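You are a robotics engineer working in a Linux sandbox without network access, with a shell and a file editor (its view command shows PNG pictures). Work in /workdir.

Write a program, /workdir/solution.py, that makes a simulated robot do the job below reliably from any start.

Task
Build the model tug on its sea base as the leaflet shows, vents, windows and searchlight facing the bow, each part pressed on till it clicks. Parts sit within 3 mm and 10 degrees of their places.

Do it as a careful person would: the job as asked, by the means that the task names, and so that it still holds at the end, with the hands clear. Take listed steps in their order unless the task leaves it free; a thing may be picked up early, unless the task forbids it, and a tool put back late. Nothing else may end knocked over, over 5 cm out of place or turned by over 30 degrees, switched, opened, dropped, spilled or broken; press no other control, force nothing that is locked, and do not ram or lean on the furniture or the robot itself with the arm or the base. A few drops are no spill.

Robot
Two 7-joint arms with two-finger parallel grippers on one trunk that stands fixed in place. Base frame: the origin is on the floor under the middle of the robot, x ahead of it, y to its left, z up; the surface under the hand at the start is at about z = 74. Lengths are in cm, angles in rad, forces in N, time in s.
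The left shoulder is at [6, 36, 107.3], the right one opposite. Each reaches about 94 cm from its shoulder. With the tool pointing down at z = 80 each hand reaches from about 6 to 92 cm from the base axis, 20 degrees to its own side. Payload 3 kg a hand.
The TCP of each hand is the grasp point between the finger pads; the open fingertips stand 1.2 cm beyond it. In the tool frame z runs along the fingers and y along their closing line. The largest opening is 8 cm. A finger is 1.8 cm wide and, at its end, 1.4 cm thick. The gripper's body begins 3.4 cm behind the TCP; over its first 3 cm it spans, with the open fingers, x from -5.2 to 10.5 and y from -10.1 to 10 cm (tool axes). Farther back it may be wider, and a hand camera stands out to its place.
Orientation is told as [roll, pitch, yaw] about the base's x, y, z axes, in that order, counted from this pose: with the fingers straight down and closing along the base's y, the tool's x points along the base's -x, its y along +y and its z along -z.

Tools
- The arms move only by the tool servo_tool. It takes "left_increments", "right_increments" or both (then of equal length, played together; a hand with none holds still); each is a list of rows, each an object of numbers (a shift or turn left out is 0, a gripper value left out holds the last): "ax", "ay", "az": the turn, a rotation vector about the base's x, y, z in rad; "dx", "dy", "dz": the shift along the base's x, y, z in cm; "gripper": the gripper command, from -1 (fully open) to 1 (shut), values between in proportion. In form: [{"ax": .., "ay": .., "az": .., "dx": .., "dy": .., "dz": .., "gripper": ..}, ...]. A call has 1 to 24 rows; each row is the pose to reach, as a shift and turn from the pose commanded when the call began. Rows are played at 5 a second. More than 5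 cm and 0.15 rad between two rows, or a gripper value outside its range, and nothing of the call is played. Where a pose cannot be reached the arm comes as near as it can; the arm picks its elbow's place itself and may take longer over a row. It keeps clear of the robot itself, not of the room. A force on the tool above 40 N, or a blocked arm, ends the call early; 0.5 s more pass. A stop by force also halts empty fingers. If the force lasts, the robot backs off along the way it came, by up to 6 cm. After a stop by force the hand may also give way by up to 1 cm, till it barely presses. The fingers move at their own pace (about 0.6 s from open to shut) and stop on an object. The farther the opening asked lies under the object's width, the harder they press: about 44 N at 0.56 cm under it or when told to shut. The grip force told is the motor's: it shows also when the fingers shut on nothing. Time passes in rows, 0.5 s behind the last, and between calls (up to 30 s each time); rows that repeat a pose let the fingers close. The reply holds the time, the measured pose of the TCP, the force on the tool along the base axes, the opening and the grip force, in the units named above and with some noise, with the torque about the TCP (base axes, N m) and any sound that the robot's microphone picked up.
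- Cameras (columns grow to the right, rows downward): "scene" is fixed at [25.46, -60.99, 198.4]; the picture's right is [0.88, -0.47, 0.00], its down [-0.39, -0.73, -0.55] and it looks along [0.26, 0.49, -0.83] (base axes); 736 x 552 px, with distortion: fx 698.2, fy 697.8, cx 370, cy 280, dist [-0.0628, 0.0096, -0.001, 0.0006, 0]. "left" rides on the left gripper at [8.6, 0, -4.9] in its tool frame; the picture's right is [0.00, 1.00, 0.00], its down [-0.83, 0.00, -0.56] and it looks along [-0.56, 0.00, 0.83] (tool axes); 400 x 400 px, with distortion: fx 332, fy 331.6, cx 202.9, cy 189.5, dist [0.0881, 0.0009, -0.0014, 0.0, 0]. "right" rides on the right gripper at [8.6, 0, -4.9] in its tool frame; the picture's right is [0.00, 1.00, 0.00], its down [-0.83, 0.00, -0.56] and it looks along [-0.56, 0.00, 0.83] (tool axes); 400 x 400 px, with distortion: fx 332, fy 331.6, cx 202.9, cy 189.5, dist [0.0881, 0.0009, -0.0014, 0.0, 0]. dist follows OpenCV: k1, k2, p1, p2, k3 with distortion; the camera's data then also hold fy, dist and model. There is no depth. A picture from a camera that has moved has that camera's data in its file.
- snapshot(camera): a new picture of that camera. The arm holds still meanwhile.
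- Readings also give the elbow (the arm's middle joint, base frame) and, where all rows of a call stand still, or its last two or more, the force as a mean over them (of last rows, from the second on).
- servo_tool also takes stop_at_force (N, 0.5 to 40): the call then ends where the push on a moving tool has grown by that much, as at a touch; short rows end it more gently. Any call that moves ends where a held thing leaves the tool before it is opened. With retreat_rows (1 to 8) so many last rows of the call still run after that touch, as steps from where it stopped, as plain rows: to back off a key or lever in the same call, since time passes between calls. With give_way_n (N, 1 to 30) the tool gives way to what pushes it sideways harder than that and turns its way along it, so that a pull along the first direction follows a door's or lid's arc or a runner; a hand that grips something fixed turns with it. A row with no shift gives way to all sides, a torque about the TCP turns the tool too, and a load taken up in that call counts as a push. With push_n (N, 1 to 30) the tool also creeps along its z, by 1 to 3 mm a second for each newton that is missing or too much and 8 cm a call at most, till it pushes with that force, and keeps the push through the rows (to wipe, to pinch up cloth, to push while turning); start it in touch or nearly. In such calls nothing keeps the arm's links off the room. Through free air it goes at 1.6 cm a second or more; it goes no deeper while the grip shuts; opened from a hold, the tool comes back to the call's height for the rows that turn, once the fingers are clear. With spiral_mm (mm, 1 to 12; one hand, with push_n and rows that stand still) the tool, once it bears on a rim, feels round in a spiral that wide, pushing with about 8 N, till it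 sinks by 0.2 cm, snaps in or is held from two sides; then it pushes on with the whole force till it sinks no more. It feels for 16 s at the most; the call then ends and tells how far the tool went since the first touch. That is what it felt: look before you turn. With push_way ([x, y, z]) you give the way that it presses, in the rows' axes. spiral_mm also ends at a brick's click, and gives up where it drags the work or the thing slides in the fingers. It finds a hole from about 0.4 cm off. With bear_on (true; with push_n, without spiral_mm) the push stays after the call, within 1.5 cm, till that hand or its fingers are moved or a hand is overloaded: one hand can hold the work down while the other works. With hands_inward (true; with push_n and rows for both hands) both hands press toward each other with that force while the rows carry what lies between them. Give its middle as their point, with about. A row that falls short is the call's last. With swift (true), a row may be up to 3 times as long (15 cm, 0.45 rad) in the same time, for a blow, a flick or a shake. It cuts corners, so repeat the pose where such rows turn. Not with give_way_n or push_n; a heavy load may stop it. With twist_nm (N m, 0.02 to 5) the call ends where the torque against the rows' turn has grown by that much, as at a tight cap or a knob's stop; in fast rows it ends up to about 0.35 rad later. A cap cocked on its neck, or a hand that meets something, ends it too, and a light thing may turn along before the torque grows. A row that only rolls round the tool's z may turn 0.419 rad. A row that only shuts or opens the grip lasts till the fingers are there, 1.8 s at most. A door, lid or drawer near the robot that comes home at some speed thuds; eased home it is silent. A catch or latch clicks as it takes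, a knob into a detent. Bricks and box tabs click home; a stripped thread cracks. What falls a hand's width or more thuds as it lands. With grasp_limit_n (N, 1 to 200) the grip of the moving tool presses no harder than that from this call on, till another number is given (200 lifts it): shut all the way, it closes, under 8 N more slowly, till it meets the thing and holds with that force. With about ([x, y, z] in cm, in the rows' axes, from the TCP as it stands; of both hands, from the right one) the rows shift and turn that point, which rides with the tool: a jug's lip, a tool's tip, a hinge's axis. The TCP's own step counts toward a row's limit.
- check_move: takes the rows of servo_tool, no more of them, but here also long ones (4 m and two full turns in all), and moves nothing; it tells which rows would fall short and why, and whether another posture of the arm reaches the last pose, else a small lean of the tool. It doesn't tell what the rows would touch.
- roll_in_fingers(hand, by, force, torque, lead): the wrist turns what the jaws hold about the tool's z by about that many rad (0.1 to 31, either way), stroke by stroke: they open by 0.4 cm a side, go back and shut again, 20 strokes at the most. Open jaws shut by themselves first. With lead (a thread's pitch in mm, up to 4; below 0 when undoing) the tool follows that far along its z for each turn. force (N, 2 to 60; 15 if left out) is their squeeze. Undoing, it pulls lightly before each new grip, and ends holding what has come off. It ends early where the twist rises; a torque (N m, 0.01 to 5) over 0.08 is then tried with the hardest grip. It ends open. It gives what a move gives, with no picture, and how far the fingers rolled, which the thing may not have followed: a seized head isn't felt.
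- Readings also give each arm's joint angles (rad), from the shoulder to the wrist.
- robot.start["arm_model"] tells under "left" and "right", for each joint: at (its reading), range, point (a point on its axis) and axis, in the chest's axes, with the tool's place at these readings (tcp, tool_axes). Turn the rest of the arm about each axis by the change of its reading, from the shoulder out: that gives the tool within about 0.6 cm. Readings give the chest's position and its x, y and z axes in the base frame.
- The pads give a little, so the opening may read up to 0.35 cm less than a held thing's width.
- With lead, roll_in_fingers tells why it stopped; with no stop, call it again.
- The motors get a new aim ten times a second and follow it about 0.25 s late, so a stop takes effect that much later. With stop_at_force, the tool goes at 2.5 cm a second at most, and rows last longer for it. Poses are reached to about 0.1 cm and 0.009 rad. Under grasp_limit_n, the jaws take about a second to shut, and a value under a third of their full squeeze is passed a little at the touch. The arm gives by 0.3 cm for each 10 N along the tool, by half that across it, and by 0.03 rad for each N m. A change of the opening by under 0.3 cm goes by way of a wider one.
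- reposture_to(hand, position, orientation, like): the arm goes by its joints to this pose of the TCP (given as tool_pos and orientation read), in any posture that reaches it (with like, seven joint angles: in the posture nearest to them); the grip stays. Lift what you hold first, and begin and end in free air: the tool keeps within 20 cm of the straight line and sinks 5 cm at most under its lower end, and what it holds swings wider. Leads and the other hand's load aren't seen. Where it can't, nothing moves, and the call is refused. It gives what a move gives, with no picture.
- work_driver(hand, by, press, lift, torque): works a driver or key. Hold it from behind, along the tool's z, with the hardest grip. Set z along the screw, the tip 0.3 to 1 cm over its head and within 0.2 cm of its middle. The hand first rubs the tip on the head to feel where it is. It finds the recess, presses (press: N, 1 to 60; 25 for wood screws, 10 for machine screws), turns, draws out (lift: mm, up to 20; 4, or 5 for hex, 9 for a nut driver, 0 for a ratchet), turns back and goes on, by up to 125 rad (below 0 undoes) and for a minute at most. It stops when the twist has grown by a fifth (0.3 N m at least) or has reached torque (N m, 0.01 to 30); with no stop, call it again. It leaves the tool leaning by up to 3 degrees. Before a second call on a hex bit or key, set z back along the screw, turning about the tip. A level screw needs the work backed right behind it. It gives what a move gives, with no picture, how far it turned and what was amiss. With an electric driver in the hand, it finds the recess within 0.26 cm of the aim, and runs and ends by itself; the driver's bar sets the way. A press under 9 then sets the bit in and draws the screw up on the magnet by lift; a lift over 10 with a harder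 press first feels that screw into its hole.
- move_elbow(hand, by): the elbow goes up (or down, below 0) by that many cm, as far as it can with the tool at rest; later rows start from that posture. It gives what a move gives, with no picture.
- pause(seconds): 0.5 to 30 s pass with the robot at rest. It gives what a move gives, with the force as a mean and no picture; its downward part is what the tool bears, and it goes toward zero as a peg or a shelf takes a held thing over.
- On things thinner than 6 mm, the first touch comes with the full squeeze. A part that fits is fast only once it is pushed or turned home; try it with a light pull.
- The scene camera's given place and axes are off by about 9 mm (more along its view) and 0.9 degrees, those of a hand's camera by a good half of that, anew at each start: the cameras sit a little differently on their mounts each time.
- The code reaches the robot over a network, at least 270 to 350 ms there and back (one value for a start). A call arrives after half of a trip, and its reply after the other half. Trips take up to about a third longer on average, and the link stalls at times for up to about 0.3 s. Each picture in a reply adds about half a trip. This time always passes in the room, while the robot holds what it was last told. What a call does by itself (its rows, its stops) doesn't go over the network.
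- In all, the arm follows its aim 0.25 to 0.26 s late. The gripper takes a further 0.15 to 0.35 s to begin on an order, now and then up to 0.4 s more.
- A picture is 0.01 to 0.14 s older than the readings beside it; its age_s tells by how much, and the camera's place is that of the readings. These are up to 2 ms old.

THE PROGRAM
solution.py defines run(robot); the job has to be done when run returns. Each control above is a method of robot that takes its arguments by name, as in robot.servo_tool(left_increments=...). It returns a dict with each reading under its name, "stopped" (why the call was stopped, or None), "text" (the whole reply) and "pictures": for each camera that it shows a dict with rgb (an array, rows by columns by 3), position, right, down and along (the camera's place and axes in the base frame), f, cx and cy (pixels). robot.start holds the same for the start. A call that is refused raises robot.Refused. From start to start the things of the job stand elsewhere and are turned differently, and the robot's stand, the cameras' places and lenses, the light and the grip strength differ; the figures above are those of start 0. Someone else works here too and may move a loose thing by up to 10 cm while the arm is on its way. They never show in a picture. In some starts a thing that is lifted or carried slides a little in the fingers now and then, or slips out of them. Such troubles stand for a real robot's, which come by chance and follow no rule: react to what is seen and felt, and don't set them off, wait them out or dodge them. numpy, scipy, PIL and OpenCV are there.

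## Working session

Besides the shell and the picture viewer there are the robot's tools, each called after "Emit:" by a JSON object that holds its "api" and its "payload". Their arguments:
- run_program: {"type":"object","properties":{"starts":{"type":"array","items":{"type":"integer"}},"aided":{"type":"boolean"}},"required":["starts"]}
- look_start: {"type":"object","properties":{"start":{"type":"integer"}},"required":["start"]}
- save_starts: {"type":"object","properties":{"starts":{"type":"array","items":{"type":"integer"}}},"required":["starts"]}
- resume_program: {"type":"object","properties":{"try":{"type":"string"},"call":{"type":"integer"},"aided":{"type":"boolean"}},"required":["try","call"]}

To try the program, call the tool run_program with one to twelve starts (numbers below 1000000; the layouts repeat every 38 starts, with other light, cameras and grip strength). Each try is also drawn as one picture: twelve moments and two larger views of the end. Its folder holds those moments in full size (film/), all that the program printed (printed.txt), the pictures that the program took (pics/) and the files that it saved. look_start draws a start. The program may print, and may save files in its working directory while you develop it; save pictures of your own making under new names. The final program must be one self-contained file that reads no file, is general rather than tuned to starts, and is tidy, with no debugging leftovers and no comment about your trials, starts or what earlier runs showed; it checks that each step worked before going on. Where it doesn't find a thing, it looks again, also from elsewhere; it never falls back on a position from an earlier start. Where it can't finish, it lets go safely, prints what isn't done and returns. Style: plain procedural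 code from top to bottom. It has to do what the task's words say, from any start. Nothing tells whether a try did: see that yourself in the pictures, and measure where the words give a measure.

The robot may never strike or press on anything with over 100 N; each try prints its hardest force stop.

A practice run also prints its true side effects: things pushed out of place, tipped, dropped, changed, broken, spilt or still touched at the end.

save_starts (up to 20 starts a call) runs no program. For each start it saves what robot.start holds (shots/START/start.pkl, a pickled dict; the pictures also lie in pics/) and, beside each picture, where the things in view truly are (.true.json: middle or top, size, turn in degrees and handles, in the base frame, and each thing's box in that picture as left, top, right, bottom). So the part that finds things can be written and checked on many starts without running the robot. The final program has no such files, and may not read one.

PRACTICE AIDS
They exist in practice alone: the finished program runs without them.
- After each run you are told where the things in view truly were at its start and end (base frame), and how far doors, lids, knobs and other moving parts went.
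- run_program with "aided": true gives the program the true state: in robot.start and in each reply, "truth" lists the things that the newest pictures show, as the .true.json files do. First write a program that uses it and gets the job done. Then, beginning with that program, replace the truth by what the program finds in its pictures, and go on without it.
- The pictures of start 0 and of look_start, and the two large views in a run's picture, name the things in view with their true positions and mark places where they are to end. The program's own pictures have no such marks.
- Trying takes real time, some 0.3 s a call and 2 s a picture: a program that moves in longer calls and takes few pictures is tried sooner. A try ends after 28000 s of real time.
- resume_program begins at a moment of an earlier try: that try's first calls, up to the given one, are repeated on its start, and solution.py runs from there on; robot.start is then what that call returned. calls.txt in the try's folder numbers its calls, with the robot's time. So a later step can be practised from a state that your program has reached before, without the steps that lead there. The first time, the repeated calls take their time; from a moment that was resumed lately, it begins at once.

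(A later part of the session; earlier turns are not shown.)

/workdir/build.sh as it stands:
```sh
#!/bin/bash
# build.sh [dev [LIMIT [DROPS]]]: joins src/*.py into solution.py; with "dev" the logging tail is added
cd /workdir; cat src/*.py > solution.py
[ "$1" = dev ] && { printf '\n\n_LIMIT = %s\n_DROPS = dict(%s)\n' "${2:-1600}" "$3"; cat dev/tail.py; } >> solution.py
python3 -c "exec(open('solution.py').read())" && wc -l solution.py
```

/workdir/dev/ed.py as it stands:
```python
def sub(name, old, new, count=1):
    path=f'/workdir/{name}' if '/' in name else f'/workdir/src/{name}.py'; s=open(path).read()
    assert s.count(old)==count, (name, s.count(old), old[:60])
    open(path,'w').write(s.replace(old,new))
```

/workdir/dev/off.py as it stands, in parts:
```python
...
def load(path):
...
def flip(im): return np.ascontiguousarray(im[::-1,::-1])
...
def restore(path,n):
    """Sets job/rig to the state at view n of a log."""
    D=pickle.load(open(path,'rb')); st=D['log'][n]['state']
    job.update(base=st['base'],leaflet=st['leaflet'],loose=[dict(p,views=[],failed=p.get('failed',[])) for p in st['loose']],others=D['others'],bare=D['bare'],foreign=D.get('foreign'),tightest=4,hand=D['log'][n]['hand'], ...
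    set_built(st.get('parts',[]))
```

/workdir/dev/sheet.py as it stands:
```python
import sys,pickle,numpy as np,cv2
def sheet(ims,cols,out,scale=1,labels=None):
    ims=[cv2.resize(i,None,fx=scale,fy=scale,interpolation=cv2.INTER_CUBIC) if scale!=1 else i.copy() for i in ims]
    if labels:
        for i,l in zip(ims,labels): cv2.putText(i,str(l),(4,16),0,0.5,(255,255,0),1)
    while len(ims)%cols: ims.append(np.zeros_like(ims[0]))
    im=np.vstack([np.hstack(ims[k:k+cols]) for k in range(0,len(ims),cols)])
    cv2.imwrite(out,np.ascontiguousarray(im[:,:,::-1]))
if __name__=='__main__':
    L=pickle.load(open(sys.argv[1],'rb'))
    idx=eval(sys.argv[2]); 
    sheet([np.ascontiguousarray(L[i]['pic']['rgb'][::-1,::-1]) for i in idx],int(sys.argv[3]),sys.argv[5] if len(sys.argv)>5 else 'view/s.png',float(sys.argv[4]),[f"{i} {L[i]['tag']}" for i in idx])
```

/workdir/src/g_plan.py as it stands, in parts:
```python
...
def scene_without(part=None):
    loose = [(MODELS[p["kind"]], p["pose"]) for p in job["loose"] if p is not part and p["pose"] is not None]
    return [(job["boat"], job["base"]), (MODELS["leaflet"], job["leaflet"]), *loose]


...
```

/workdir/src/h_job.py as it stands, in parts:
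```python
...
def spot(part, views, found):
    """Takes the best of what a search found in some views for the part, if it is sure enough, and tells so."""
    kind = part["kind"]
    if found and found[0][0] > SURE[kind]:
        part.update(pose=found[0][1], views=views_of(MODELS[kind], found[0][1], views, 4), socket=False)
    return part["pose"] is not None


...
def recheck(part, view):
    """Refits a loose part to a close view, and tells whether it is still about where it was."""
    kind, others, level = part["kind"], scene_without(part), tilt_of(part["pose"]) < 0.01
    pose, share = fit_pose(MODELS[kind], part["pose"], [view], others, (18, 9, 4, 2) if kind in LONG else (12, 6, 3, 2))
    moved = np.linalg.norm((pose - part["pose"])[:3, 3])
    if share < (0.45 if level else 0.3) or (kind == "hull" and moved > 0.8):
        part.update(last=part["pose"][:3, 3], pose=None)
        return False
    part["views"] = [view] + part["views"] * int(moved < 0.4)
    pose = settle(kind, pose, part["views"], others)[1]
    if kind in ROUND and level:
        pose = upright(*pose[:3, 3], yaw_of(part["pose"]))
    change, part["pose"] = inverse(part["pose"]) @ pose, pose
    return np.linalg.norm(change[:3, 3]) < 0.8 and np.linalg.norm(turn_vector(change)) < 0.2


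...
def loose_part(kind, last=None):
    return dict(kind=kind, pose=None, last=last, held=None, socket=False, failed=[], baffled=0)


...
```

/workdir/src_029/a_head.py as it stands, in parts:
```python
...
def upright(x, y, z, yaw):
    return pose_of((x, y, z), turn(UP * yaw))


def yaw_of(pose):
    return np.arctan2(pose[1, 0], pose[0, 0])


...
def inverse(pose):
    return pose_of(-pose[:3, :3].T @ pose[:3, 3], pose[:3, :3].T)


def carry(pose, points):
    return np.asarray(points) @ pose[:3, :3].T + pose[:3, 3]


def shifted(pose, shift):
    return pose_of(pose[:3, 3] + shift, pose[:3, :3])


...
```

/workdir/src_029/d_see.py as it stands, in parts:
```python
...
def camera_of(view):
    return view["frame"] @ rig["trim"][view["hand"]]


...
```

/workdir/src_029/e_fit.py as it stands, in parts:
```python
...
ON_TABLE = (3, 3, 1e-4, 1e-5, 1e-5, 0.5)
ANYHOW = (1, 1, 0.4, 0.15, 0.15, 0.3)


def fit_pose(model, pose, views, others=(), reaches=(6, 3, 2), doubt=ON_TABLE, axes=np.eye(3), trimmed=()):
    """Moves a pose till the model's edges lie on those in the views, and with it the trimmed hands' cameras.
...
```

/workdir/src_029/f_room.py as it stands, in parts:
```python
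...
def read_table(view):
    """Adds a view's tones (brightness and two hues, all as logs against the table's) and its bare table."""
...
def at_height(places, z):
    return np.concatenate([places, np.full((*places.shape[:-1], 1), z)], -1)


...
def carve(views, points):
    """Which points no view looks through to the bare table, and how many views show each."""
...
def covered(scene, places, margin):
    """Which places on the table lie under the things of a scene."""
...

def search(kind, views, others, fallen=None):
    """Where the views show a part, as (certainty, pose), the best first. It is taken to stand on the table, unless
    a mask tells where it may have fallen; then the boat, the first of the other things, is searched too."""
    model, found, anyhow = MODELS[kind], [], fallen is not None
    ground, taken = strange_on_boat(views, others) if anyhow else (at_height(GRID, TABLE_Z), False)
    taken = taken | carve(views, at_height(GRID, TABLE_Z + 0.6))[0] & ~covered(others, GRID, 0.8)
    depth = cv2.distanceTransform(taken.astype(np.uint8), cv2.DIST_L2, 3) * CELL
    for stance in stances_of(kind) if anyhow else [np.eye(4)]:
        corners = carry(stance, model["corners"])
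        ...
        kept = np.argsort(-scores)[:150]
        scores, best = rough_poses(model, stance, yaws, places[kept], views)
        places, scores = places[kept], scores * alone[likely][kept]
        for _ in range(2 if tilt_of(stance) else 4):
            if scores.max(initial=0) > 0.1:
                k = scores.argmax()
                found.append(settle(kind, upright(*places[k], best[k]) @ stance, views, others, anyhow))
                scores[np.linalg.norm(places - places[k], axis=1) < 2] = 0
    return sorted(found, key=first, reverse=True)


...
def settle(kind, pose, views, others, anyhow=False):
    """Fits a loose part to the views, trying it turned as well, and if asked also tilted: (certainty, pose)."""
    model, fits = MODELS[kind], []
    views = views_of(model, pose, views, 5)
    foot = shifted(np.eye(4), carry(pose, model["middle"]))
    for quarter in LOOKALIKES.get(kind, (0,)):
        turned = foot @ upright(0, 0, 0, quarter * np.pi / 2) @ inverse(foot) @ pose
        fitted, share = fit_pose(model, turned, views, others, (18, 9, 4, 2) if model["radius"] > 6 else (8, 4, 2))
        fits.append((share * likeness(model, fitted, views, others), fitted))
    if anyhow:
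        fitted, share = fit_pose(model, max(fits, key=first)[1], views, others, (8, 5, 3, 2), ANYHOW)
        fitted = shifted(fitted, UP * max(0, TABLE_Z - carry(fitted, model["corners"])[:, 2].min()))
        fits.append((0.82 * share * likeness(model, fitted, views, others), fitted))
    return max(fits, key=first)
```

View /workdir/view/a.png

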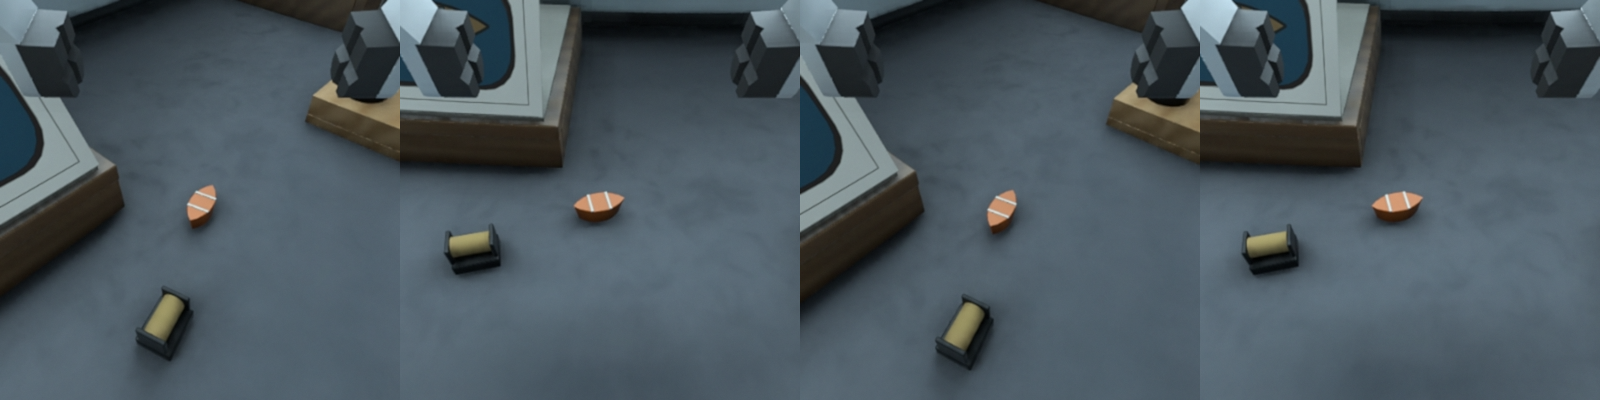

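```bash
cd /workdir; cat > dev/t31.py <<'EOF'
exec(open('/workdir/dev/off.py').read())
path='runs/029_start1/log.pkl'; log,T=load(path); restore(path,52)
for v in log[:12]: read_table(v)
part=[p for p in job['loose'] if p['kind']=='lifeboat'][0]; others=scene_without(part)
ims=[]
for sel in ([52,53],[60,61]):
    views=[read_table(log[i]) for i in sel]
    print([(round(c,2),p[:2,3],np.degrees(yaw_of(p)).round()) for c,p in search('lifeboat',views,others)])
    taken=carve(views, at_height(GRID, TABLE_Z + 0.6))[0] & ~covered(others, GRID, 0.8)
    i,j=int((79.3-34)/CELL),int((-32+58)/CELL)
    ims+=[cv2.resize(flip(taken[i-30:i+30,j-30:j+30].astype(np.uint8)*255),(400,400),interpolation=0)]+[flip(v['bare'].astype(np.uint8)*255) for v in views]
cv2.imwrite('view/a.png',np.vstack([np.hstack(ims[:3]),np.hstack(ims[3:])]))
EOF
python3 dev/t31.py
```

```text
[(np.float64(0.14), array([ 79.35, -31.3 ]), np.float64(72.0)), (np.float64(0.06), array([ 79.627, -33.194]), np.float64(106.0))]
[(np.float64(0.49), array([ 79.36 , -32.057]), np.float64(106.0))]
```

View /workdir/view/a.png

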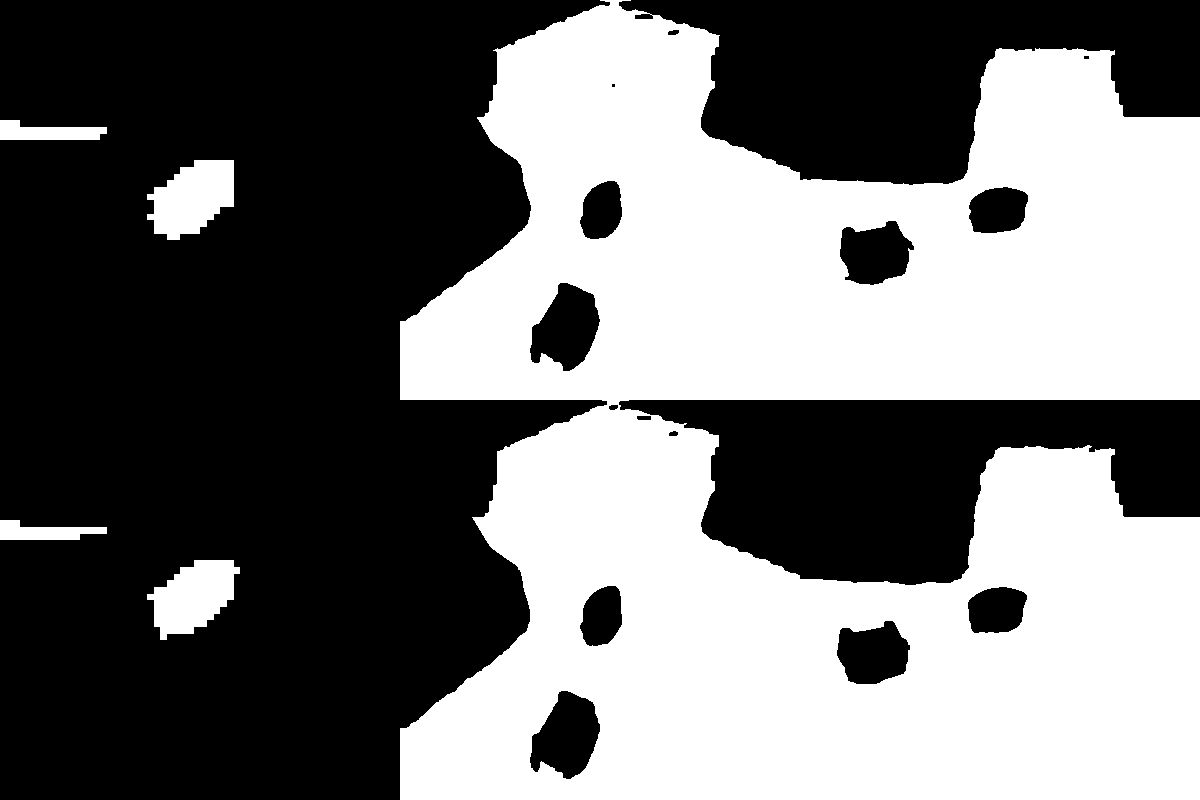

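```bash
cd /workdir; cat > dev/t32.py <<'EOF'
exec(open('/workdir/dev/off.py').read())
rng=np.random.default_rng(0); res={}
for path in sorted(glob.glob('runs/029*/log.pkl'))[::2]:
    log,T=load(path)
    for v in log[:12]: read_table(v)
    for i,v in enumerate(log):
        if v['tag']!='grasp': continue
        restore(path,i); read_table(v)
        c=[p for p in job['loose'] if p['pose'] is not None]
        part=min(c,key=lambda p:np.linalg.norm(p['pose'][:2,3]-v['tool'][:2,3])); kind=part['kind']
        if kind in LONG: continue
        m=MODELS[kind]; others=scene_without(part); ref,sh=fit_pose(m,part['pose'],[v],others,(12,6,3,2))
        if sh<0.5: continue
        for k in range(3):
            a=rng.uniform(0,6.3); st=ref@upright(0.6*np.cos(a),0.6*np.sin(a),0,rng.uniform(-.4,.4))
            for R in ((8,4,2),(16,8,4,2),(20,12,8,4,2)):
                p,s=fit_pose(m,st,[v],others,R); res.setdefault(kind,{}).setdefault(R,[]).append(s>sh-0.1)
for k,d in res.items(): print(k,[(np.mean(x).round(2),len(x)) for x in d.values()])
EOF
OPENBLAS_NUM_THREADS=1 python3 dev/t32.py | sed 's/np.float64//g'
```

```text
vent [((0.14), 21), ((0.95), 21), ((0.95), 21)]
lifeboat [((0.17), 12), ((1.0), 12), ((1.0), 12)]
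smokestack [((0.22), 9), ((1.0), 9), ((1.0), 9)]
wheelhouse [((0.0), 9), ((0.78), 9), ((0.89), 9)]
roof [((0.0), 15), ((0.8), 15), ((1.0), 15)]
mast [((0.0), 9), ((0.78), 9), ((1.0), 9)]
winch [((0.0), 9), ((0.89), 9), ((1.0), 9)]
buoy [((0.89), 9), ((1.0), 9), ((1.0), 9)]
```

```bash
cd /workdir; cat > dev/t33.py <<'EOF'
exec(open('/workdir/dev/off.py').read())
for path in [f'runs/{a}/log.pkl' for a in sys.argv[1:]]:
    log,T=load(path); n=[i for i,v in enumerate(log) if v['tag']=='calibrate_closely'][0]; restore(path,n)
    T=[(k,p) for k,p in T]
    views=[read_table(v) for v in log[:n] if not v.get('outer')]
    job['loose']=[loose_part(k) for _,k,_ in STEPS]; out=[]
    for part in sorted(job["loose"], key=lambda part: -MODELS[part["kind"]]["radius"]):
        k=part['kind']; f=search(k,views,scene_without(part)); spot(part,views,f)
        e=min([np.linalg.norm((carry(f[0][1],MODELS[k]['middle'])[:2]-p[:2,3])) for kk,p in T if kk==k] or [9]) if f else 9
        out.append(f"{k[:3]} {f[0][0] if f else 0:.2f}"+(f" E{e:.1f}" if e>0.4 else ''))
    print(path[5:-8],' '.join(out))
EOF
export OPENBLAS_NUM_THREADS=1; L1="029_start1 029_start2 029_start3 029_start5"; L2="029_start6 029_start7 029_start11 029_start16"; (python3 dev/t33.py $L1 > /tmp/a.txt 2>&1 & python3 dev/t33.py $L2 > /tmp/b.txt 2>&1; wait); cat /tmp/a.txt /tmp/b.txt
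cat > /tmp/e4.py <<'EOF'
exec(open('/workdir/dev/ed.py').read())
sub('e_fit','''ANYHOW = (1, 1, 0.4, 0.15, 0.15, 0.3)
''','''ANYHOW = (1, 1, 0.4, 0.15, 0.15, 0.3)
# How far (pixels) edges are sought in each round of a fit, for things that look large and small.
WIDE, NARROW = (20, 12, 8, 4, 2), (8, 4, 2)
''')
sub('f_room','''    foot = shifted(np.eye(4), carry(pose, model["middle"]))
''','''    foot = shifted(np.eye(4), carry(pose, model["middle"]))
    large = kind in LONG or any(np.linalg.norm((camera_of(view) - foot)[:3, 3]) < 28 for view in views)
''')
sub('f_room','''(18, 9, 4, 2) if model["radius"] > 6 else (8, 4, 2))''','''WIDE if large else NARROW)''')
sub('h_job','''(18, 9, 4, 2) if kind in LONG else (12, 6, 3, 2))''','''WIDE)''')
EOF
python3 /tmp/e4.py; (python3 dev/t33.py $L1 > /tmp/a.txt 2>&1 & python3 dev/t33.py $L2 > /tmp/b.txt 2>&1; wait); echo; cat /tmp/a.txt /tmp/b.txt; python3 dev/t31.py | sed 's/np.float64//g'
```

```text
029_start1 hul 0.50 dec 0.85 mas 0.54 smo 0.39 roo 0.75 whe 0.60 buo 0.40 ven 0.67 ven 0.65 lif 0.38 win 0.48
029_start2 hul 0.52 dec 0.83 mas 0.50 smo 0.47 roo 0.69 whe 0.60 buo 0.42 ven 0.76 ven 0.69 lif 0.43 win 0.50
029_start3 hul 0.58 dec 0.83 mas 0.53 smo 0.48 roo 0.74 whe 0.61 buo 0.42 ven 0.73 ven 0.63 lif 0.32 win 0.55
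029_start5 hul 0.53 dec 0.79 mas 0.56 smo 0.50 roo 0.78 whe 0.64 buo 0.41 ven 0.85 ven 0.77 lif 0.48 win 0.51
029_start6 hul 0.57 dec 0.84 mas 0.58 smo 0.52 roo 0.77 whe 0.66 buo 0.39 ven 0.86 ven 0.83 lif 0.50 win 0.52
029_start7 hul 0.57 dec 0.86 mas 0.61 smo 0.49 roo 0.76 whe 0.60 buo 0.36 ven 0.75 ven 0.16 E53.9 lif 0.50 win 0.56
029_start11 hul 0.51 dec 0.84 mas 0.55 smo 0.46 roo 0.79 whe 0.59 buo 0.37 ven 0.76 ven 0.60 lif 0.40 win 0.54
029_start16 hul 0.53 dec 0.81 mas 0.55 smo 0.48 roo 0.79 whe 0.68 buo 0.43 ven 0.72 ven 0.68 lif 0.51 win 0.51

029_start1 hul 0.51 dec 0.86 mas 0.54 smo 0.39 roo 0.75 whe 0.60 buo 0.40 ven 0.67 ven 0.65 lif 0.38 win 0.48
029_start2 hul 0.52 dec 0.83 mas 0.50 smo 0.47 roo 0.69 whe 0.60 buo 0.42 ven 0.75 ven 0.69 lif 0.43 win 0.50
029_start3 hul 0.58 dec 0.83 mas 0.53 smo 0.48 roo 0.74 whe 0.61 buo 0.42 ven 0.73 ven 0.63 lif 0.32 win 0.55
029_start5 hul 0.53 dec 0.79 mas 0.56 smo 0.50 roo 0.78 whe 0.64 buo 0.41 ven 0.85 ven 0.77 lif 0.48 win 0.51
029_start6 hul 0.57 dec 0.84 mas 0.58 smo 0.52 roo 0.77 whe 0.66 buo 0.39 ven 0.86 ven 0.83 lif 0.50 win 0.52
029_start7 hul 0.57 dec 0.86 mas 0.61 smo 0.49 roo 0.76 whe 0.60 buo 0.36 ven 0.75 ven 0.16 E53.9 lif 0.50 win 0.56
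029_start11 hul 0.52 dec 0.84 mas 0.55 smo 0.46 roo 0.79 whe 0.59 buo 0.37 ven 0.76 ven 0.60 lif 0.40 win 0.54
029_start16 hul 0.53 dec 0.81 mas 0.55 smo 0.48 roo 0.79 whe 0.68 buo 0.43 ven 0.72 ven 0.68 lif 0.51 win 0.51
[((0.15), array([ 79.289, -31.587]), (85.0)), ((0.13), array([ 79.723, -32.632]), (140.0))]
[((0.49), array([ 79.361, -32.057]), (106.0))]
```

```bash
cd /workdir; cat > /tmp/e5.py <<'EOF'
exec(open('/workdir/dev/ed.py').read())
sub('f_room','''    return sorted(found, key=first, reverse=True)
''','''    for certainty, pose in sorted(found, key=first)[-2:]:
        if 0.08 < certainty < 0.35:
            found += [settle(kind, swung(model, pose, yaw, shift), views, others, anyhow) for yaw, shift in JOLTS]
    return sorted(found, key=first, reverse=True)
''')
sub('f_room','''def search(kind, views, others, fallen=None):''','''# A poor fit is tried again from these turns and shifts.
JOLTS = [(0.4, (0.4, 0.4)), (0.4, (-0.4, -0.4)), (-0.4, (0.4, -0.4)), (-0.4, (-0.4, 0.4))]


def swung(model, pose, yaw, shift=(0, 0)):
    """A thing's pose once it is turned about its middle and shifted along the table."""
    middle = carry(pose, model["middle"])
    return upright(*middle + (*shift, 0), yaw) @ shifted(pose, -middle)


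def search(kind, views, others, fallen=None):''')
sub('f_room','''    foot = shifted(np.eye(4), carry(pose, model["middle"]))
    large = kind in LONG or any(np.linalg.norm((camera_of(view) - foot)[:3, 3]) < 28 for view in views)
    for quarter in LOOKALIKES.get(kind, (0,)):
        turned = foot @ upright(0, 0, 0, quarter * np.pi / 2) @ inverse(foot) @ pose
        fitted, share = fit_pose(model, turned, views, others, WIDE if large else NARROW)
''','''    large = kind in LONG or any(np.linalg.norm((camera_of(view) - pose)[:3, 3]) < 28 for view in views)
    for quarter in LOOKALIKES.get(kind, (0,)):
        fitted, share = fit_pose(model, swung(model, pose, quarter * np.pi / 2), views, others,
                                 WIDE if large else NARROW)
''')
EOF
python3 /tmp/e5.py; export OPENBLAS_NUM_THREADS=1; python3 dev/t31.py | sed 's/np.float64//g'; python3 dev/t33.py 029_start7 029_start3; grep -A12 "=== vent" runs/029_start7/trace.txt | grep -E "search|seek" | cut -c1-140
```

```text
[((0.49), array([ 79.326, -32.038]), (107.0)), ((0.49), array([ 79.325, -32.039]), (106.0)), ((0.49), array([ 79.325, -32.039]), (107.0)), ((0.49), array([ 79.325, -32.039]), (106.0)), ((0.49), array([ 79.325, -32.039]), (106.0)), ((0.49), array([ 79.325, -32.039]), (106.0)), ((0.49), array([ 79.323, -32.041]), (106.0)), ((0.49), array([ 79.325, -32.039]), (106.0)), ((0.15), array([ 79.289, -31.587]), (85.0)), ((0.13), array([ 79.723, -32.632]), (140.0))]
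[((0.49), array([ 79.361, -32.057]), (106.0))]
029_start7 hul 0.57 dec 0.86 mas 0.61 smo 0.49 roo 0.76 whe 0.60 buo 0.36 ven 0.75 ven 0.20 E29.7 lif 0.50 win 0.56
029_start3 hul 0.58 dec 0.83 mas 0.53 smo 0.48 roo 0.74 whe 0.61 buo 0.42 ven 0.73 ven 0.63 lif 0.32 win 0.55
120   313  seek vent
151   378   search -> vent 0.78[ 82. -12.  74.]t0 0.15[78. 41. 74.]t0 0.09[49. 32. 74.]t0
160   401   search -> vent 0.84[ 82. -12.  74.]t0 0.26[ 94. -26.  74.]t0 0.19[ 92. -25.  74.]t0
160   401  seek -> [ 82.02 -11.91  74.  ] y88.6 t0.0 | err [-0.08 -0.01  0.02] y1.6 tilt 0
```

```bash
cd /workdir; ./build.sh dev 2200 ''; awk 'length>120' src/*.py
```

```text
1798 solution.py
```

Emit:
{"api": "run_program", "payload": {"starts": [0,3,4,6,8,9,10,12,13,14], "aided": true}}

```text
start 0: the program ran to its end; ended at 1023 s after 378 calls; force stops 0; side effects: none; picture: runs/035_start0/film.png
truly, at the start (base frame, cm): model sea base middle [59.3, 6.7, 75.6], turned -13.0 degrees; model hull middle [82.4, 12.9, 76.0], turned -93.0 degrees; deckhouse middle [70.9, 30.2, 75.5], turned -115.0 degrees; wheelhouse middle [52.8, 26.0, 75.5], turned 103.0 degrees; wheelhouse roof middle [58.8, 38.4, 75.1], turned -99.0 degrees; cowl vent middle [83.3, -20.6, 75.9], turned 55.0 degrees; cowl vent middle [42.4, -17.0, 75.9], turned -164.0 degrees; model smokestack middle [88.4, -25.1, 76.9], turned -112.0 degrees; lifeboat middle [75.5, -17.0, 74.6], turned -104.0 degrees; model winch middle [66.3, -15.8, 75.0], turned 32.0 degrees; model mast middle [71.3, -10.1, 78.8], turned -147.0 degrees; model buoy middle [90.8, 40.2, 75.9], turned -47.0 degrees; pointer knob middle [61.2, -35.0, 75.0], turned -55.0 degrees; small green-based valve middle [69.1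, -34.1, 77.5], turned -110.0 degrees; pointer knob middle [61.2, -41.6, 75.0], turned -115.0 degrees; small green-based valve middle [69.1, -40.5, 77.5], turned -60.0 degrees
truly, at the end (base frame, cm): model sea base middle [59.2, 6.7, 75.6], turned -13.0 degrees; model hull middle [59.5, 7.9, 78.4], turned -13.0 degrees; deckhouse middle [59.5, 7.9, 81.0], turned -13.0 degrees; wheelhouse middle [64.4, 6.8, 83.2], turned -13.0 degrees; wheelhouse roof middle [64.4, 6.8, 85.4], turned -13.0 degrees; cowl vent middle [57.6, 9.4, 83.6], turned -9.0 degrees; cowl vent middle [57.1, 7.4, 83.6], turned -15.0 degrees; model smokestack middle [60.5, 7.7, 84.6], turned 77.0 degrees; lifeboat middle [54.5, 9.0, 82.3], turned -13.0 degrees; model winch middle [50.0, 10.1, 80.5], turned -13.0 degrees; model mast middle [68.4, 5.9, 84.3], turned -12.0 degrees; model buoy middle [67.3, 0.5, 78.3], turned -15.0 degrees; red speaker capsule middle [53.8, 55.0, 74.8], turned -90.0 degrees; pointer knob middle [61.2, -41.6, 75.0], turned -115.0 degrees; pilot lens middle [61.2, -47.8, 75.1], turned 90.0 degrees; pointer knob middle [61.2, -35.0, 75.0], turned -55.0 degrees
heard 11 snap 0 pop

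start 3: the program ran to its end; ended at 1074 s after 421 calls; force stops 0; side effects: none; picture: runs/035_start3/film.png
truly, at the start (base frame, cm): model sea base middle [66.9, -9.1, 75.6], turned -87.0 degrees; model hull middle [80.1, -14.1, 76.0], turned -90.0 degrees; deckhouse middle [84.7, 21.4, 75.5], turned -45.0 degrees; wheelhouse middle [53.8, 24.2, 75.5], turned 48.0 degrees; wheelhouse roof middle [53.0, -12.5, 75.1], turned 105.0 degrees; cowl vent middle [50.4, -5.0, 75.9], turned 163.0 degrees; cowl vent middle [54.2, -18.8, 75.9], turned 87.0 degrees; model smokestack middle [50.8, -36.0, 76.9], turned -127.0 degrees; lifeboat middle [88.8, -39.1, 74.6], turned -172.0 degrees; model winch middle [69.1, -40.9, 75.0], turned -77.0 degrees; model mast middle [59.6, -42.4, 78.8], turned -38.0 degrees; model buoy middle [77.9, 7.1, 75.9], turned -93.0 degrees; baffle ring middle [64.0, 36.0, 74.8], turned -90.0 degrees; red speaker capsule middle [53.8, 35.0, 74.8], turned -90.0 degrees; small green-based valve middle [69.1, -54.1, 77.5], turned -110.0 degrees; pointer knob middle [61.2, -55.0, 75.0], turned -55.0 degrees
truly, at the end (base frame, cm): model sea base middle [66.9, -9.1, 75.6], turned -87.0 degrees; model hull middle [68.1, -9.0, 78.4], turned -87.0 degrees; deckhouse middle [68.1, -9.0, 81.0], turned -87.0 degrees; wheelhouse middle [68.3, -14.0, 83.2], turned -86.0 degrees; wheelhouse roof middle [68.3, -14.0, 85.4], turned -87.0 degrees; cowl vent middle [69.0, -6.8, 83.6], turned -85.0 degrees; cowl vent middle [66.9, -6.9, 83.6], turned -92.0 degrees; model smokestack middle [68.1, -10.0, 84.6], turned 3.0 degrees; lifeboat middle [67.8, -3.9, 82.3], turned 93.0 degrees; model winch middle [67.5, 0.7, 80.5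], turned -87.0 degrees; model mast middle [68.6, -18.1, 84.3], turned 94.0 degrees; model buoy middle [7.0, -20.0, 5.5], turned 71.0 degrees; red speaker capsule middle [53.8, 35.0, 74.8], turned -90.0 degrees; pointer knob middle [61.2, -55.0, 75.0], turned -55.0 degrees; baffle ring middle [64.0, 36.0, 74.8], turned -90.0 degrees; small green-based valve middle [69.1, -54.1, 77.5], turned -110.0 degrees
Not done: buoy
heard 12 snap 2 pop

start 4: the program ran to its end; ended at 1037 s after 394 calls; force stops 0; side effects: none; picture: runs/035_start4/film.png
truly, at the start (base frame, cm): model sea base middle [53.9, -1.5, 75.6], turned -60.0 degrees; model hull middle [76.3, -2.8, 76.0], turned -90.0 degrees; deckhouse middle [63.2, 22.3, 75.5], turned -167.0 degrees; wheelhouse middle [45.9, 23.0, 75.5], turned -142.0 degrees; wheelhouse roof middle [54.3, 31.3, 75.1], turned 58.0 degrees; cowl vent middle [48.4, -30.6, 75.9], turned -16.0 degrees; cowl vent middle [59.7, -31.0, 75.9], turned 37.0 degrees; model smokestack middle [68.0, -24.0, 76.9], turned 97.0 degrees; lifeboat middle [55.9, -24.2, 74.6], turned 116.0 degrees; model winch middle [76.7, -28.1, 75.0], turned 146.0 degrees; model mast middle [91.5, -24.1, 78.8], turned 138.0 degrees; model buoy middle [80.9, 25.0, 75.9], turned 80.0 degrees; small green-based valve middle [64.1, -39.1, 77.5], turned -110.0 degrees; pointer knob middle [56.2, -40.0, 75.0], turned -55.0 degrees; black-based power valve middle [70.1, -39.1, 79.6], turned -125.0 degrees; small green-based valve middle [64.1, -45.5, 77.5], turned -60.0 degrees
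truly, at the end (base frame, cm): model sea base middle [53.8, -1.5, 75.6], turned -60.0 degrees; model hull middle [54.9, -0.9, 78.4], turned -60.0 degrees; deckhouse middle [54.9, -0.9, 81.0], turned -60.0 degrees; wheelhouse middle [57.4, -5.2, 83.2], turned -60.0 degrees; wheelhouse roof middle [57.4, -5.2, 85.4], turned -60.0 degrees; cowl vent middle [52.9, 0.5, 83.6], turned -64.0 degrees; cowl vent middle [54.7, 1.5, 83.6], turned -61.0 degrees; model smokestack middle [55.4, -1.8, 84.6], turned -149.0 degrees; lifeboat middle [52.3, 3.5, 82.3], turned 121.0 degrees; model mast middle [59.5, -8.7, 84.3], turned 119.0 degrees; model buoy middle [54.8, -11.6, 78.3], turned 120.0 degrees; pointer knob middle [56.2, -46.6, 75.0], turned -115.0 degrees; pointer knob middle [56.2, -40.0, 75.0], turned -55.0 degrees; pilot lens middle [56.2, -52.8, 75.1], turned 90.0 degrees; baffle ring middle [59.0, 51.0, 74.8], turned -90.0 degrees; small green-based valve middle [64.1, -45.5, 77.5], turned -60.0 degrees
heard 11 snap 0 pop

start 6: the program ran to its end; ended at 921 s after 343 calls; force stops 0; side effects: none; picture: runs/035_start6/film.png
truly, at the start (base frame, cm): model sea base middle [49.5, 3.8, 75.6], turned 147.0 degrees; model hull middle [74.8, 9.9, 76.0], turned -92.0 degrees; deckhouse middle [61.3, 30.4, 75.5], turned -173.0 degrees; wheelhouse middle [65.2, 23.3, 75.5], turned 170.0 degrees; wheelhouse roof middle [47.0, 27.2, 75.1], turned -38.0 degrees; cowl vent middle [72.3, -30.4, 75.9], turned -55.0 degrees; cowl vent middle [62.6, -17.7, 75.9], turned 18.0 degrees; model smokestack middle [57.1, -17.4, 76.9], turned 119.0 degrees; lifeboat middle [45.6, -24.1, 74.6], turned -108.0 degrees; model winch middle [77.0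, -12.4, 75.0], turned -176.0 degrees; model mast middle [60.7, -22.8, 78.8], turned -133.0 degrees; model buoy middle [82.1, 29.1, 75.9], turned 98.0 degrees; black-based power valve middle [70.1, -39.1, 79.6], turned -125.0 degrees; small green-based valve middle [64.1, -39.1, 77.5], turned -110.0 degrees; black-based power valve middle [76.5, -39.1, 79.6], turned -65.0 degrees; pointer knob middle [56.2, -40.0, 75.0], turned -55.0 degrees
truly, at the end (base frame, cm): model sea base middle [49.4, 3.9, 75.6], turned 147.0 degrees; model hull middle [48.8, 2.9, 78.4], turned 147.0 degrees; deckhouse middle [48.8, 2.9, 81.0], turned 147.0 degrees; wheelhouse middle [44.6, 5.6, 83.2], turned 147.0 degrees; wheelhouse roof middle [44.6, 5.6, 85.4], turned 147.0 degrees; cowl vent middle [51.2, 2.5, 83.6], turned 148.0 degrees; cowl vent middle [50.0, 0.8, 83.6], turned 146.0 degrees; model smokestack middle [48.0, 3.4, 84.6], turned -32.0 degrees; lifeboat middle [53.0, 0.1, 82.3], turned 147.0 degrees; model winch middle [57.0, -2.5, 80.5], turned -33.0 degrees; model mast middle [41.2, 7.9, 84.3], turned 148.0 degrees; model buoy middle [44.1, 12.5, 78.3], turned -35.0 degrees; pointer knob middle [56.2, -46.6, 75.0], turned -115.0 degrees; pointer knob middle [56.2, -40.0, 75.0], turned -55.0 degrees; pilot lens middle [56.2, -52.8, 75.1], turned 90.0 degrees; baffle ring middle [59.0, 51.0, 74.8], turned -90.0 degrees
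heard 13 snap 2 pop

start 8: the program ran to its end; ended at 412 s after 149 calls; force stops 0; side effects: none; picture: runs/035_start8/film.png
truly, at the start (base frame, cm): model sea base middle [67.6, 5.9, 75.6], turned -90.0 degrees; model hull middle [81.9, 0.7, 76.0], turned -95.0 degrees; deckhouse middle [89.1, 31.5, 75.5], turned -143.0 degrees; wheelhouse middle [43.4, 16.7, 75.5], turned -35.0 degrees; wheelhouse roof middle [75.9, 28.8, 75.1], turned 10.0 degrees; cowl vent middle [76.6, -17.7, 75.9], turned 108.0 degrees; cowl vent middle [44.2, -2.3, 75.9], turned -92.0 degrees; model smokestack middle [71.2, -17.6, 76.9], turned 133.0 degrees; lifeboat middle [52.9, -5.3, 74.6], turned 141.0 degrees; model winch middle [85.4, -21.4, 75.0], turned 117.0 degrees; model mast middle [54.1, -20.0, 78.8], turned 62.0 degrees; model buoy middle [83.8, 21.9, 75.9], turned -135.0 degrees; pointer knob middle [61.2, -40.0, 75.0], turned -55.0 degrees; small green-based valve middle [69.1, -39.1, 77.5], turned -110.0 degrees; black-based power valve middle [75.1, -39.1, 79.6], turned -125.0 degrees; baffle ring middle [64.0, 51.0, 74.8], turned -90.0 degrees
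truly, at the end (base frame, cm): model sea base middle [67.6, 5.9, 75.6], turned -90.0 degrees; model hull middle [68.8, 5.9, 78.4], turned -90.0 degrees; deckhouse middle [97.5, 33.7, 75.5], turned -142.0 degrees; wheelhouse middle [43.4, 16.7, 75.5], turned -35.0 degrees; wheelhouse roof middle [75.9, 28.8, 75.1], turned 10.0 degrees; cowl vent middle [76.6, -17.7, 75.9], turned 108.0 degrees; cowl vent middle [44.2, -2.3, 75.9], turned -92.0 degrees; model smokestack middle [71.2, -17.6, 76.9], turned 133.0 degrees; lifeboat middle [52.9, -5.3, 74.6], turned 141.0 degrees; model winch middle [85.4, -21.4, 75.0], turned 117.0 degrees; model mast middle [54.1, -20.0, 78.8], turned 62.0 degrees; model buoy middle [83.8, 21.9, 75.9], turned -135.0 degrees; red speaker capsule middle [53.8, 50.0, 74.8], turned -90.0 degrees; pointer knob middle [61.2, -46.6, 75.0], turned -115.0 degrees; pointer knob middle [61.2, -40.0, 75.0], turned -55.0 degrees; pilot lens middle [61.2, -52.8, 75.1], turned 90.0 degrees
Not done: deckhouse, port vent, starboard vent, lifeboat, smokestack, wheelhouse, roof, mast, winch, buoy
heard 1 snap 0 pop

start 9: the program ran to its end; ended at 913 s after 339 calls; force stops 0; side effects: none; picture: runs/035_start9/film.png
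truly, at the start (base frame, cm): model sea base middle [61.8, 9.2, 75.6], turned -90.0 degrees; model hull middle [76.5, 1.7, 76.0], turned -80.0 degrees; deckhouse middle [64.3, 39.5, 75.5], turned -110.0 degrees; wheelhouse middle [47.7, 34.0, 75.5], turned 158.0 degrees; wheelhouse roof middle [46.0, 23.7, 75.1], turned -77.0 degrees; cowl vent middle [47.6, 8.0, 75.9], turned 95.0 degrees; cowl vent middle [43.0, 0.7, 75.9], turned -3.0 degrees; model smokestack middle [54.2, -10.8, 76.9], turned -75.0 degrees; lifeboat middle [49.8, 11.5, 74.6], turned -166.0 degrees; model winch middle [67.6, -14.9, 75.0], turned -112.0 degrees; model mast middle [79.9, -25.2, 78.8], turned -133.0 degrees; model buoy middle [79.0, 30.5, 75.9], turned 123.0 degrees; black-based power valve middle [70.1, -34.1, 79.6], turned -125.0 degrees; red speaker capsule middle [48.8, 55.0, 74.8], turned -90.0 degrees; black-based power valve middle [76.5, -34.1, 79.6], turned -65.0 degrees; baffle ring middle [59.0, 56.0, 74.8], turned -90.0 degrees
truly, at the end (base frame, cm): model sea base middle [61.7, 9.2, 75.6], turned -90.0 degrees; model hull middle [62.9, 9.2, 78.4], turned -90.0 degrees; deckhouse middle [62.9, 9.2, 81.0], turned -91.0 degrees; wheelhouse middle [62.8, 4.2, 83.2], turned -90.0 degrees; wheelhouse roof middle [62.8, 4.2, 85.4], turned -91.0 degrees; cowl vent middle [64.0, 11.4, 83.6], turned -86.0 degrees; cowl vent middle [61.9, 11.4, 83.6], turned -95.0 degrees; model smokestack middle [62.9, 8.2, 84.6], turned -2.0 degrees; lifeboat middle [63.0, 14.3, 82.3], turned 89.0 degrees; model winch middle [63.0, 19.0, 80.5], turned -90.0 degrees; model mast middle [62.8, 0.1, 84.3], turned -92.0 degrees; model buoy middle [57.3, 0.0, 78.3], turned 178.0 degrees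; red speaker capsule middle [48.8, 55.0, 74.8], turned -90.0 degrees; pointer knob middle [56.2, -41.6, 75.0], turned -115.0 degrees; pilot lens middle [56.2, -47.8, 75.1], turned 90.0 degrees; pointer knob middle [56.2, -35.0, 75.0], turned -55.0 degrees
heard 11 snap 0 pop

start 10: the program ran to its end; ended at 910 s after 349 calls; force stops 0; side effects: none; picture: runs/035_start10/film.png
truly, at the start (base frame, cm): model sea base middle [62.2, 3.0, 75.6], turned -87.0 degrees; model hull middle [75.3, 0.3, 76.0], turned -87.0 degrees; deckhouse middle [61.1, 30.0, 75.5], turned -170.0 degrees; wheelhouse middle [58.1, 37.4, 75.5], turned -140.0 degrees; wheelhouse roof middle [73.5, 29.6, 75.1], turned 135.0 degrees; cowl vent middle [45.0, 8.0, 75.9], turned 2.0 degrees; cowl vent middle [84.4, -24.3, 75.9], turned 128.0 degrees; model smokestack middle [79.1, -27.6, 76.9], turned 61.0 degrees; lifeboat middle [50.9, 1.4, 74.6], turned 87.0 degrees; model winch middle [58.0, -23.9, 75.0], turned -148.0 degrees; model mast middle [63.2, -33.3, 78.8], turned -78.0 degrees; model buoy middle [58.8, 22.9, 75.9], turned 90.0 degrees; small green-based valve middle [64.1, -39.1, 77.5], turned -110.0 degrees; black-based power valve middle [70.1, -39.1, 79.6], turned -125.0 degrees; pointer knob middle [56.2, -40.0, 75.0], turned -55.0 degrees; small green-based valve middle [64.1, -45.5, 77.5], turned -60.0 degrees
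truly, at the end (base frame, cm): model sea base middle [62.1, 3.0, 75.6], turned -87.0 degrees; model hull middle [63.3, 3.1, 78.4], turned -87.0 degrees; deckhouse middle [63.3, 3.1, 81.0], turned -87.0 degrees; wheelhouse middle [63.6, -1.9, 83.2], turned -87.0 degrees; wheelhouse roof middle [63.6, -1.9, 85.4], turned -87.0 degrees; cowl vent middle [62.1, 5.2, 83.6], turned -86.0 degrees; cowl vent middle [64.2, 5.3, 83.6], turned -84.0 degrees; model smokestack middle [63.4, 2.1, 84.6], turned -177.0 degrees; lifeboat middle [63.0, 8.2, 82.3], turned 93.0 degrees; model winch middle [62.8, 12.9, 80.5], turned -87.0 degrees; model mast middle [63.8, -6.0, 84.3], turned 93.0 degrees; model buoy middle [58.3, -6.4, 78.3], turned -86.0 degrees; red speaker capsule middle [48.8, 50.0, 74.8], turned -90.0 degrees; radio module middle [48.5, 58.5, 74.6], turned -110.0 degrees; pointer knob middle [56.2, -46.6, 75.0], turned -115.0 degrees; pointer knob middle [56.2, -40.0, 75.0], turned -55.0 degrees
heard 13 snap 2 pop

start 12: the program ran to its end; ended at 976 s after 354 calls; force stops 0; side effects: none; picture: runs/035_start12/film.png
truly, at the start (base frame, cm): model sea base middle [48.8, 3.2, 75.6], turned -7.0 degrees; model hull middle [76.2, 5.1, 76.0], turned -89.0 degrees; deckhouse middle [82.8, 37.5, 75.5], turned -169.0 degrees; wheelhouse middle [64.8, 44.5, 75.5], turned 144.0 degrees; wheelhouse roof middle [60.1, 32.2, 75.1], turned -2.0 degrees; cowl vent middle [69.2, -21.5, 75.9], turned -30.0 degrees; cowl vent middle [43.9, -27.4, 75.9], turned -52.0 degrees; model smokestack middle [59.5, -21.1, 76.9], turned -92.0 degrees; lifeboat middle [50.2, -23.6, 74.6], turned -102.0 degrees; model winch middle [69.8, 8.4, 75.0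], turned 144.0 degrees; model mast middle [66.2, -11.0, 78.8], turned -88.0 degrees; model buoy middle [69.6, 34.0, 75.9], turned 113.0 degrees; black-based power valve middle [70.1, -34.1, 79.6], turned -125.0 degrees; small green-based valve middle [64.1, -34.1, 77.5], turned -110.0 degrees; black-based power valve middle [76.5, -34.1, 79.6], turned -65.0 degrees; pointer knob middle [56.2, -35.0, 75.0], turned -55.0 degrees
truly, at the end (base frame, cm): model sea base middle [48.7, 3.2, 75.6], turned -7.0 degrees; model hull middle [48.9, 4.4, 78.4], turned -7.0 degrees; deckhouse middle [48.9, 4.4, 81.0], turned -7.0 degrees; wheelhouse middle [53.8, 3.8, 83.2], turned -6.0 degrees; wheelhouse roof middle [53.8, 3.8, 85.4], turned -7.0 degrees; cowl vent middle [46.6, 3.6, 83.6], turned -12.0 degrees; model smokestack middle [49.9, 4.3, 84.6], turned -7.0 degrees; lifeboat middle [43.8, 5.0, 82.3], turned -7.0 degrees; model winch middle [39.2, 5.6, 80.5], turned 173.0 degrees; model mast middle [57.9, 3.3, 84.3], turned 173.0 degrees; model buoy middle [57.4, -2.2, 78.3], turned -8.0 degrees; red speaker capsule middle [48.8, 55.0, 74.8], turned -90.0 degrees; pointer knob middle [56.2, -41.6, 75.0], turned -115.0 degrees; pilot lens middle [56.2, -47.8, 75.1], turned 90.0 degrees; pointer knob middle [56.2, -35.0, 75.0], turned -55.0 degrees; radio module middle [48.5, 63.5, 74.6], turned -110.0 degrees
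heard 11 snap 0 pop

start 13: the program ran to its end; ended at 844 s after 321 calls; force stops 0; side effects: none; picture: runs/035_start13/film.png
truly, at the start (base frame, cm): model sea base middle [54.7, 5.3, 75.6], turned -164.0 degrees; model hull middle [77.5, 3.0, 76.0], turned -88.0 degrees; deckhouse middle [57.6, 34.8, 75.5], turned -28.0 degrees; wheelhouse middle [75.9, 23.5, 75.5], turned -23.0 degrees; wheelhouse roof middle [51.2, 22.4, 75.1], turned 30.0 degrees; cowl vent middle [58.3, -25.5, 75.9], turned -170.0 degrees; cowl vent middle [69.0, -19.1, 75.9], turned 14.0 degrees; model smokestack middle [54.0, -14.6, 76.9], turned -29.0 degrees; lifeboat middle [69.8, -9.7, 74.6], turned 84.0 degrees; model winch middle [56.7, -21.2, 75.0], turned 60.0 degrees; model mast middle [80.1, -25.3, 78.8], turned 85.0 degrees; model buoy middle [86.5, 32.4, 75.9], turned 111.0 degrees; black-based power valve middle [70.1, -39.1, 79.6], turned -125.0 degrees; small green-based valve middle [64.1, -39.1, 77.5], turned -110.0 degrees; black-based power valve middle [76.5, -39.1, 79.6], turned -65.0 degrees; model leaflet middle [94.0, 2.4, 91.3], turned -90.0 degrees
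truly, at the end (base frame, cm): model sea base middle [54.7, 5.3, 75.6], turned -164.0 degrees; model hull middle [55.0, 4.1, 78.4], turned -164.0 degrees; deckhouse middle [55.0, 4.1, 81.0], turned -164.0 degrees; wheelhouse middle [50.2, 2.7, 83.2], turned -164.0 degrees; wheelhouse roof middle [50.2, 2.7, 85.4], turned -162.0 degrees; cowl vent middle [56.8, 5.8, 83.6], turned -165.0 degrees; cowl vent middle [57.4, 3.7, 83.6], turned -163.0 degrees; model smokestack middle [54.0, 3.9, 84.6], turned 16.0 degrees; lifeboat middle [59.9, 5.6, 82.3], turned 17.0 degrees; model winch middle [64.4, 6.9, 80.5], turned -163.0 degrees; model mast middle [46.3, 1.6, 84.3], turned 17.0 degrees; model buoy middle [44.6, 6.8, 78.3], turned 106.0 degrees; red speaker capsule middle [48.8, 50.0, 74.8], turned -90.0 degrees; pointer knob middle [56.2, -46.6, 75.0], turned -115.0 degrees; radio module middle [48.5, 58.5, 74.6], turned -110.0 degrees; pointer knob middle [56.2, -40.0, 75.0], turned -55.0 degrees
heard 14 snap 3 pop

start 14: the program ran to its end; ended at 1102 s after 380 calls; force stops 0; side effects: none; picture: runs/035_start14/film.png
truly, at the start (base frame, cm): model sea base middle [58.1, 14.6, 75.6], turned -9.0 degrees; model hull middle [81.9, 19.7, 76.0], turned -94.0 degrees; deckhouse middle [88.9, 43.7, 75.5], turned -118.0 degrees; wheelhouse middle [65.3, 33.5, 75.5], turned 120.0 degrees; wheelhouse roof middle [77.0, 39.5, 75.1], turned -6.0 degrees; cowl vent middle [65.2, -20.8, 75.9], turned 74.0 degrees; cowl vent middle [64.1, -3.3, 75.9], turned 148.0 degrees; model smokestack middle [57.0, -21.8, 76.9], turned -23.0 degrees; lifeboat middle [65.9, -13.9, 74.6], turned 15.0 degrees; model winch middle [78.0, -4.2, 75.0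], turned 94.0 degrees; model mast middle [73.4, -12.5, 78.8], turned -62.0 degrees; model buoy middle [64.3, 28.0, 75.9], turned -155.0 degrees; small green-based valve middle [69.1, -29.1, 77.5], turned -110.0 degrees; black-based power valve middle [75.1, -29.1, 79.6], turned -125.0 degrees; pointer knob middle [61.2, -30.0, 75.0], turned -55.0 degrees; black-based power valve middle [81.5, -29.1, 79.6], turned -65.0 degrees
truly, at the end (base frame, cm): model sea base middle [57.9, 14.6, 75.6], turned -9.0 degrees; model hull middle [58.1, 15.8, 78.4], turned -9.0 degrees; deckhouse middle [58.1, 15.8, 81.0], turned -9.0 degrees; wheelhouse roof middle [63.0, 15.1, 85.4], turned -10.0 degrees; model winch middle [48.4, 17.3, 80.5], turned -9.0 degrees; model mast middle [67.1, 14.4, 84.3], turned -9.0 degrees; model buoy middle [66.3, 8.9, 78.3], turned 171.0 degrees; red speaker capsule middle [53.8, 60.0, 74.8], turned -90.0 degrees; pilot lens middle [61.2, -42.8, 75.1], turned 90.0 degrees; pointer knob middle [61.2, -36.6, 75.0], turned -115.0 degrees; pointer knob middle [61.2, -30.0, 75.0], turned -55.0 degrees; small green-based valve middle [69.1, -41.9, 77.5], turned -85.0 degrees; small green-based valve middle [69.1, -35.5, 77.5], turned -60.0 degrees; baffle ring middle [64.0, 61.0, 74.8], turned -90.0 degrees; small green-based valve middle [69.1, -29.1, 77.5], turned -110.0 degrees
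heard 11 snap 0 pop
```

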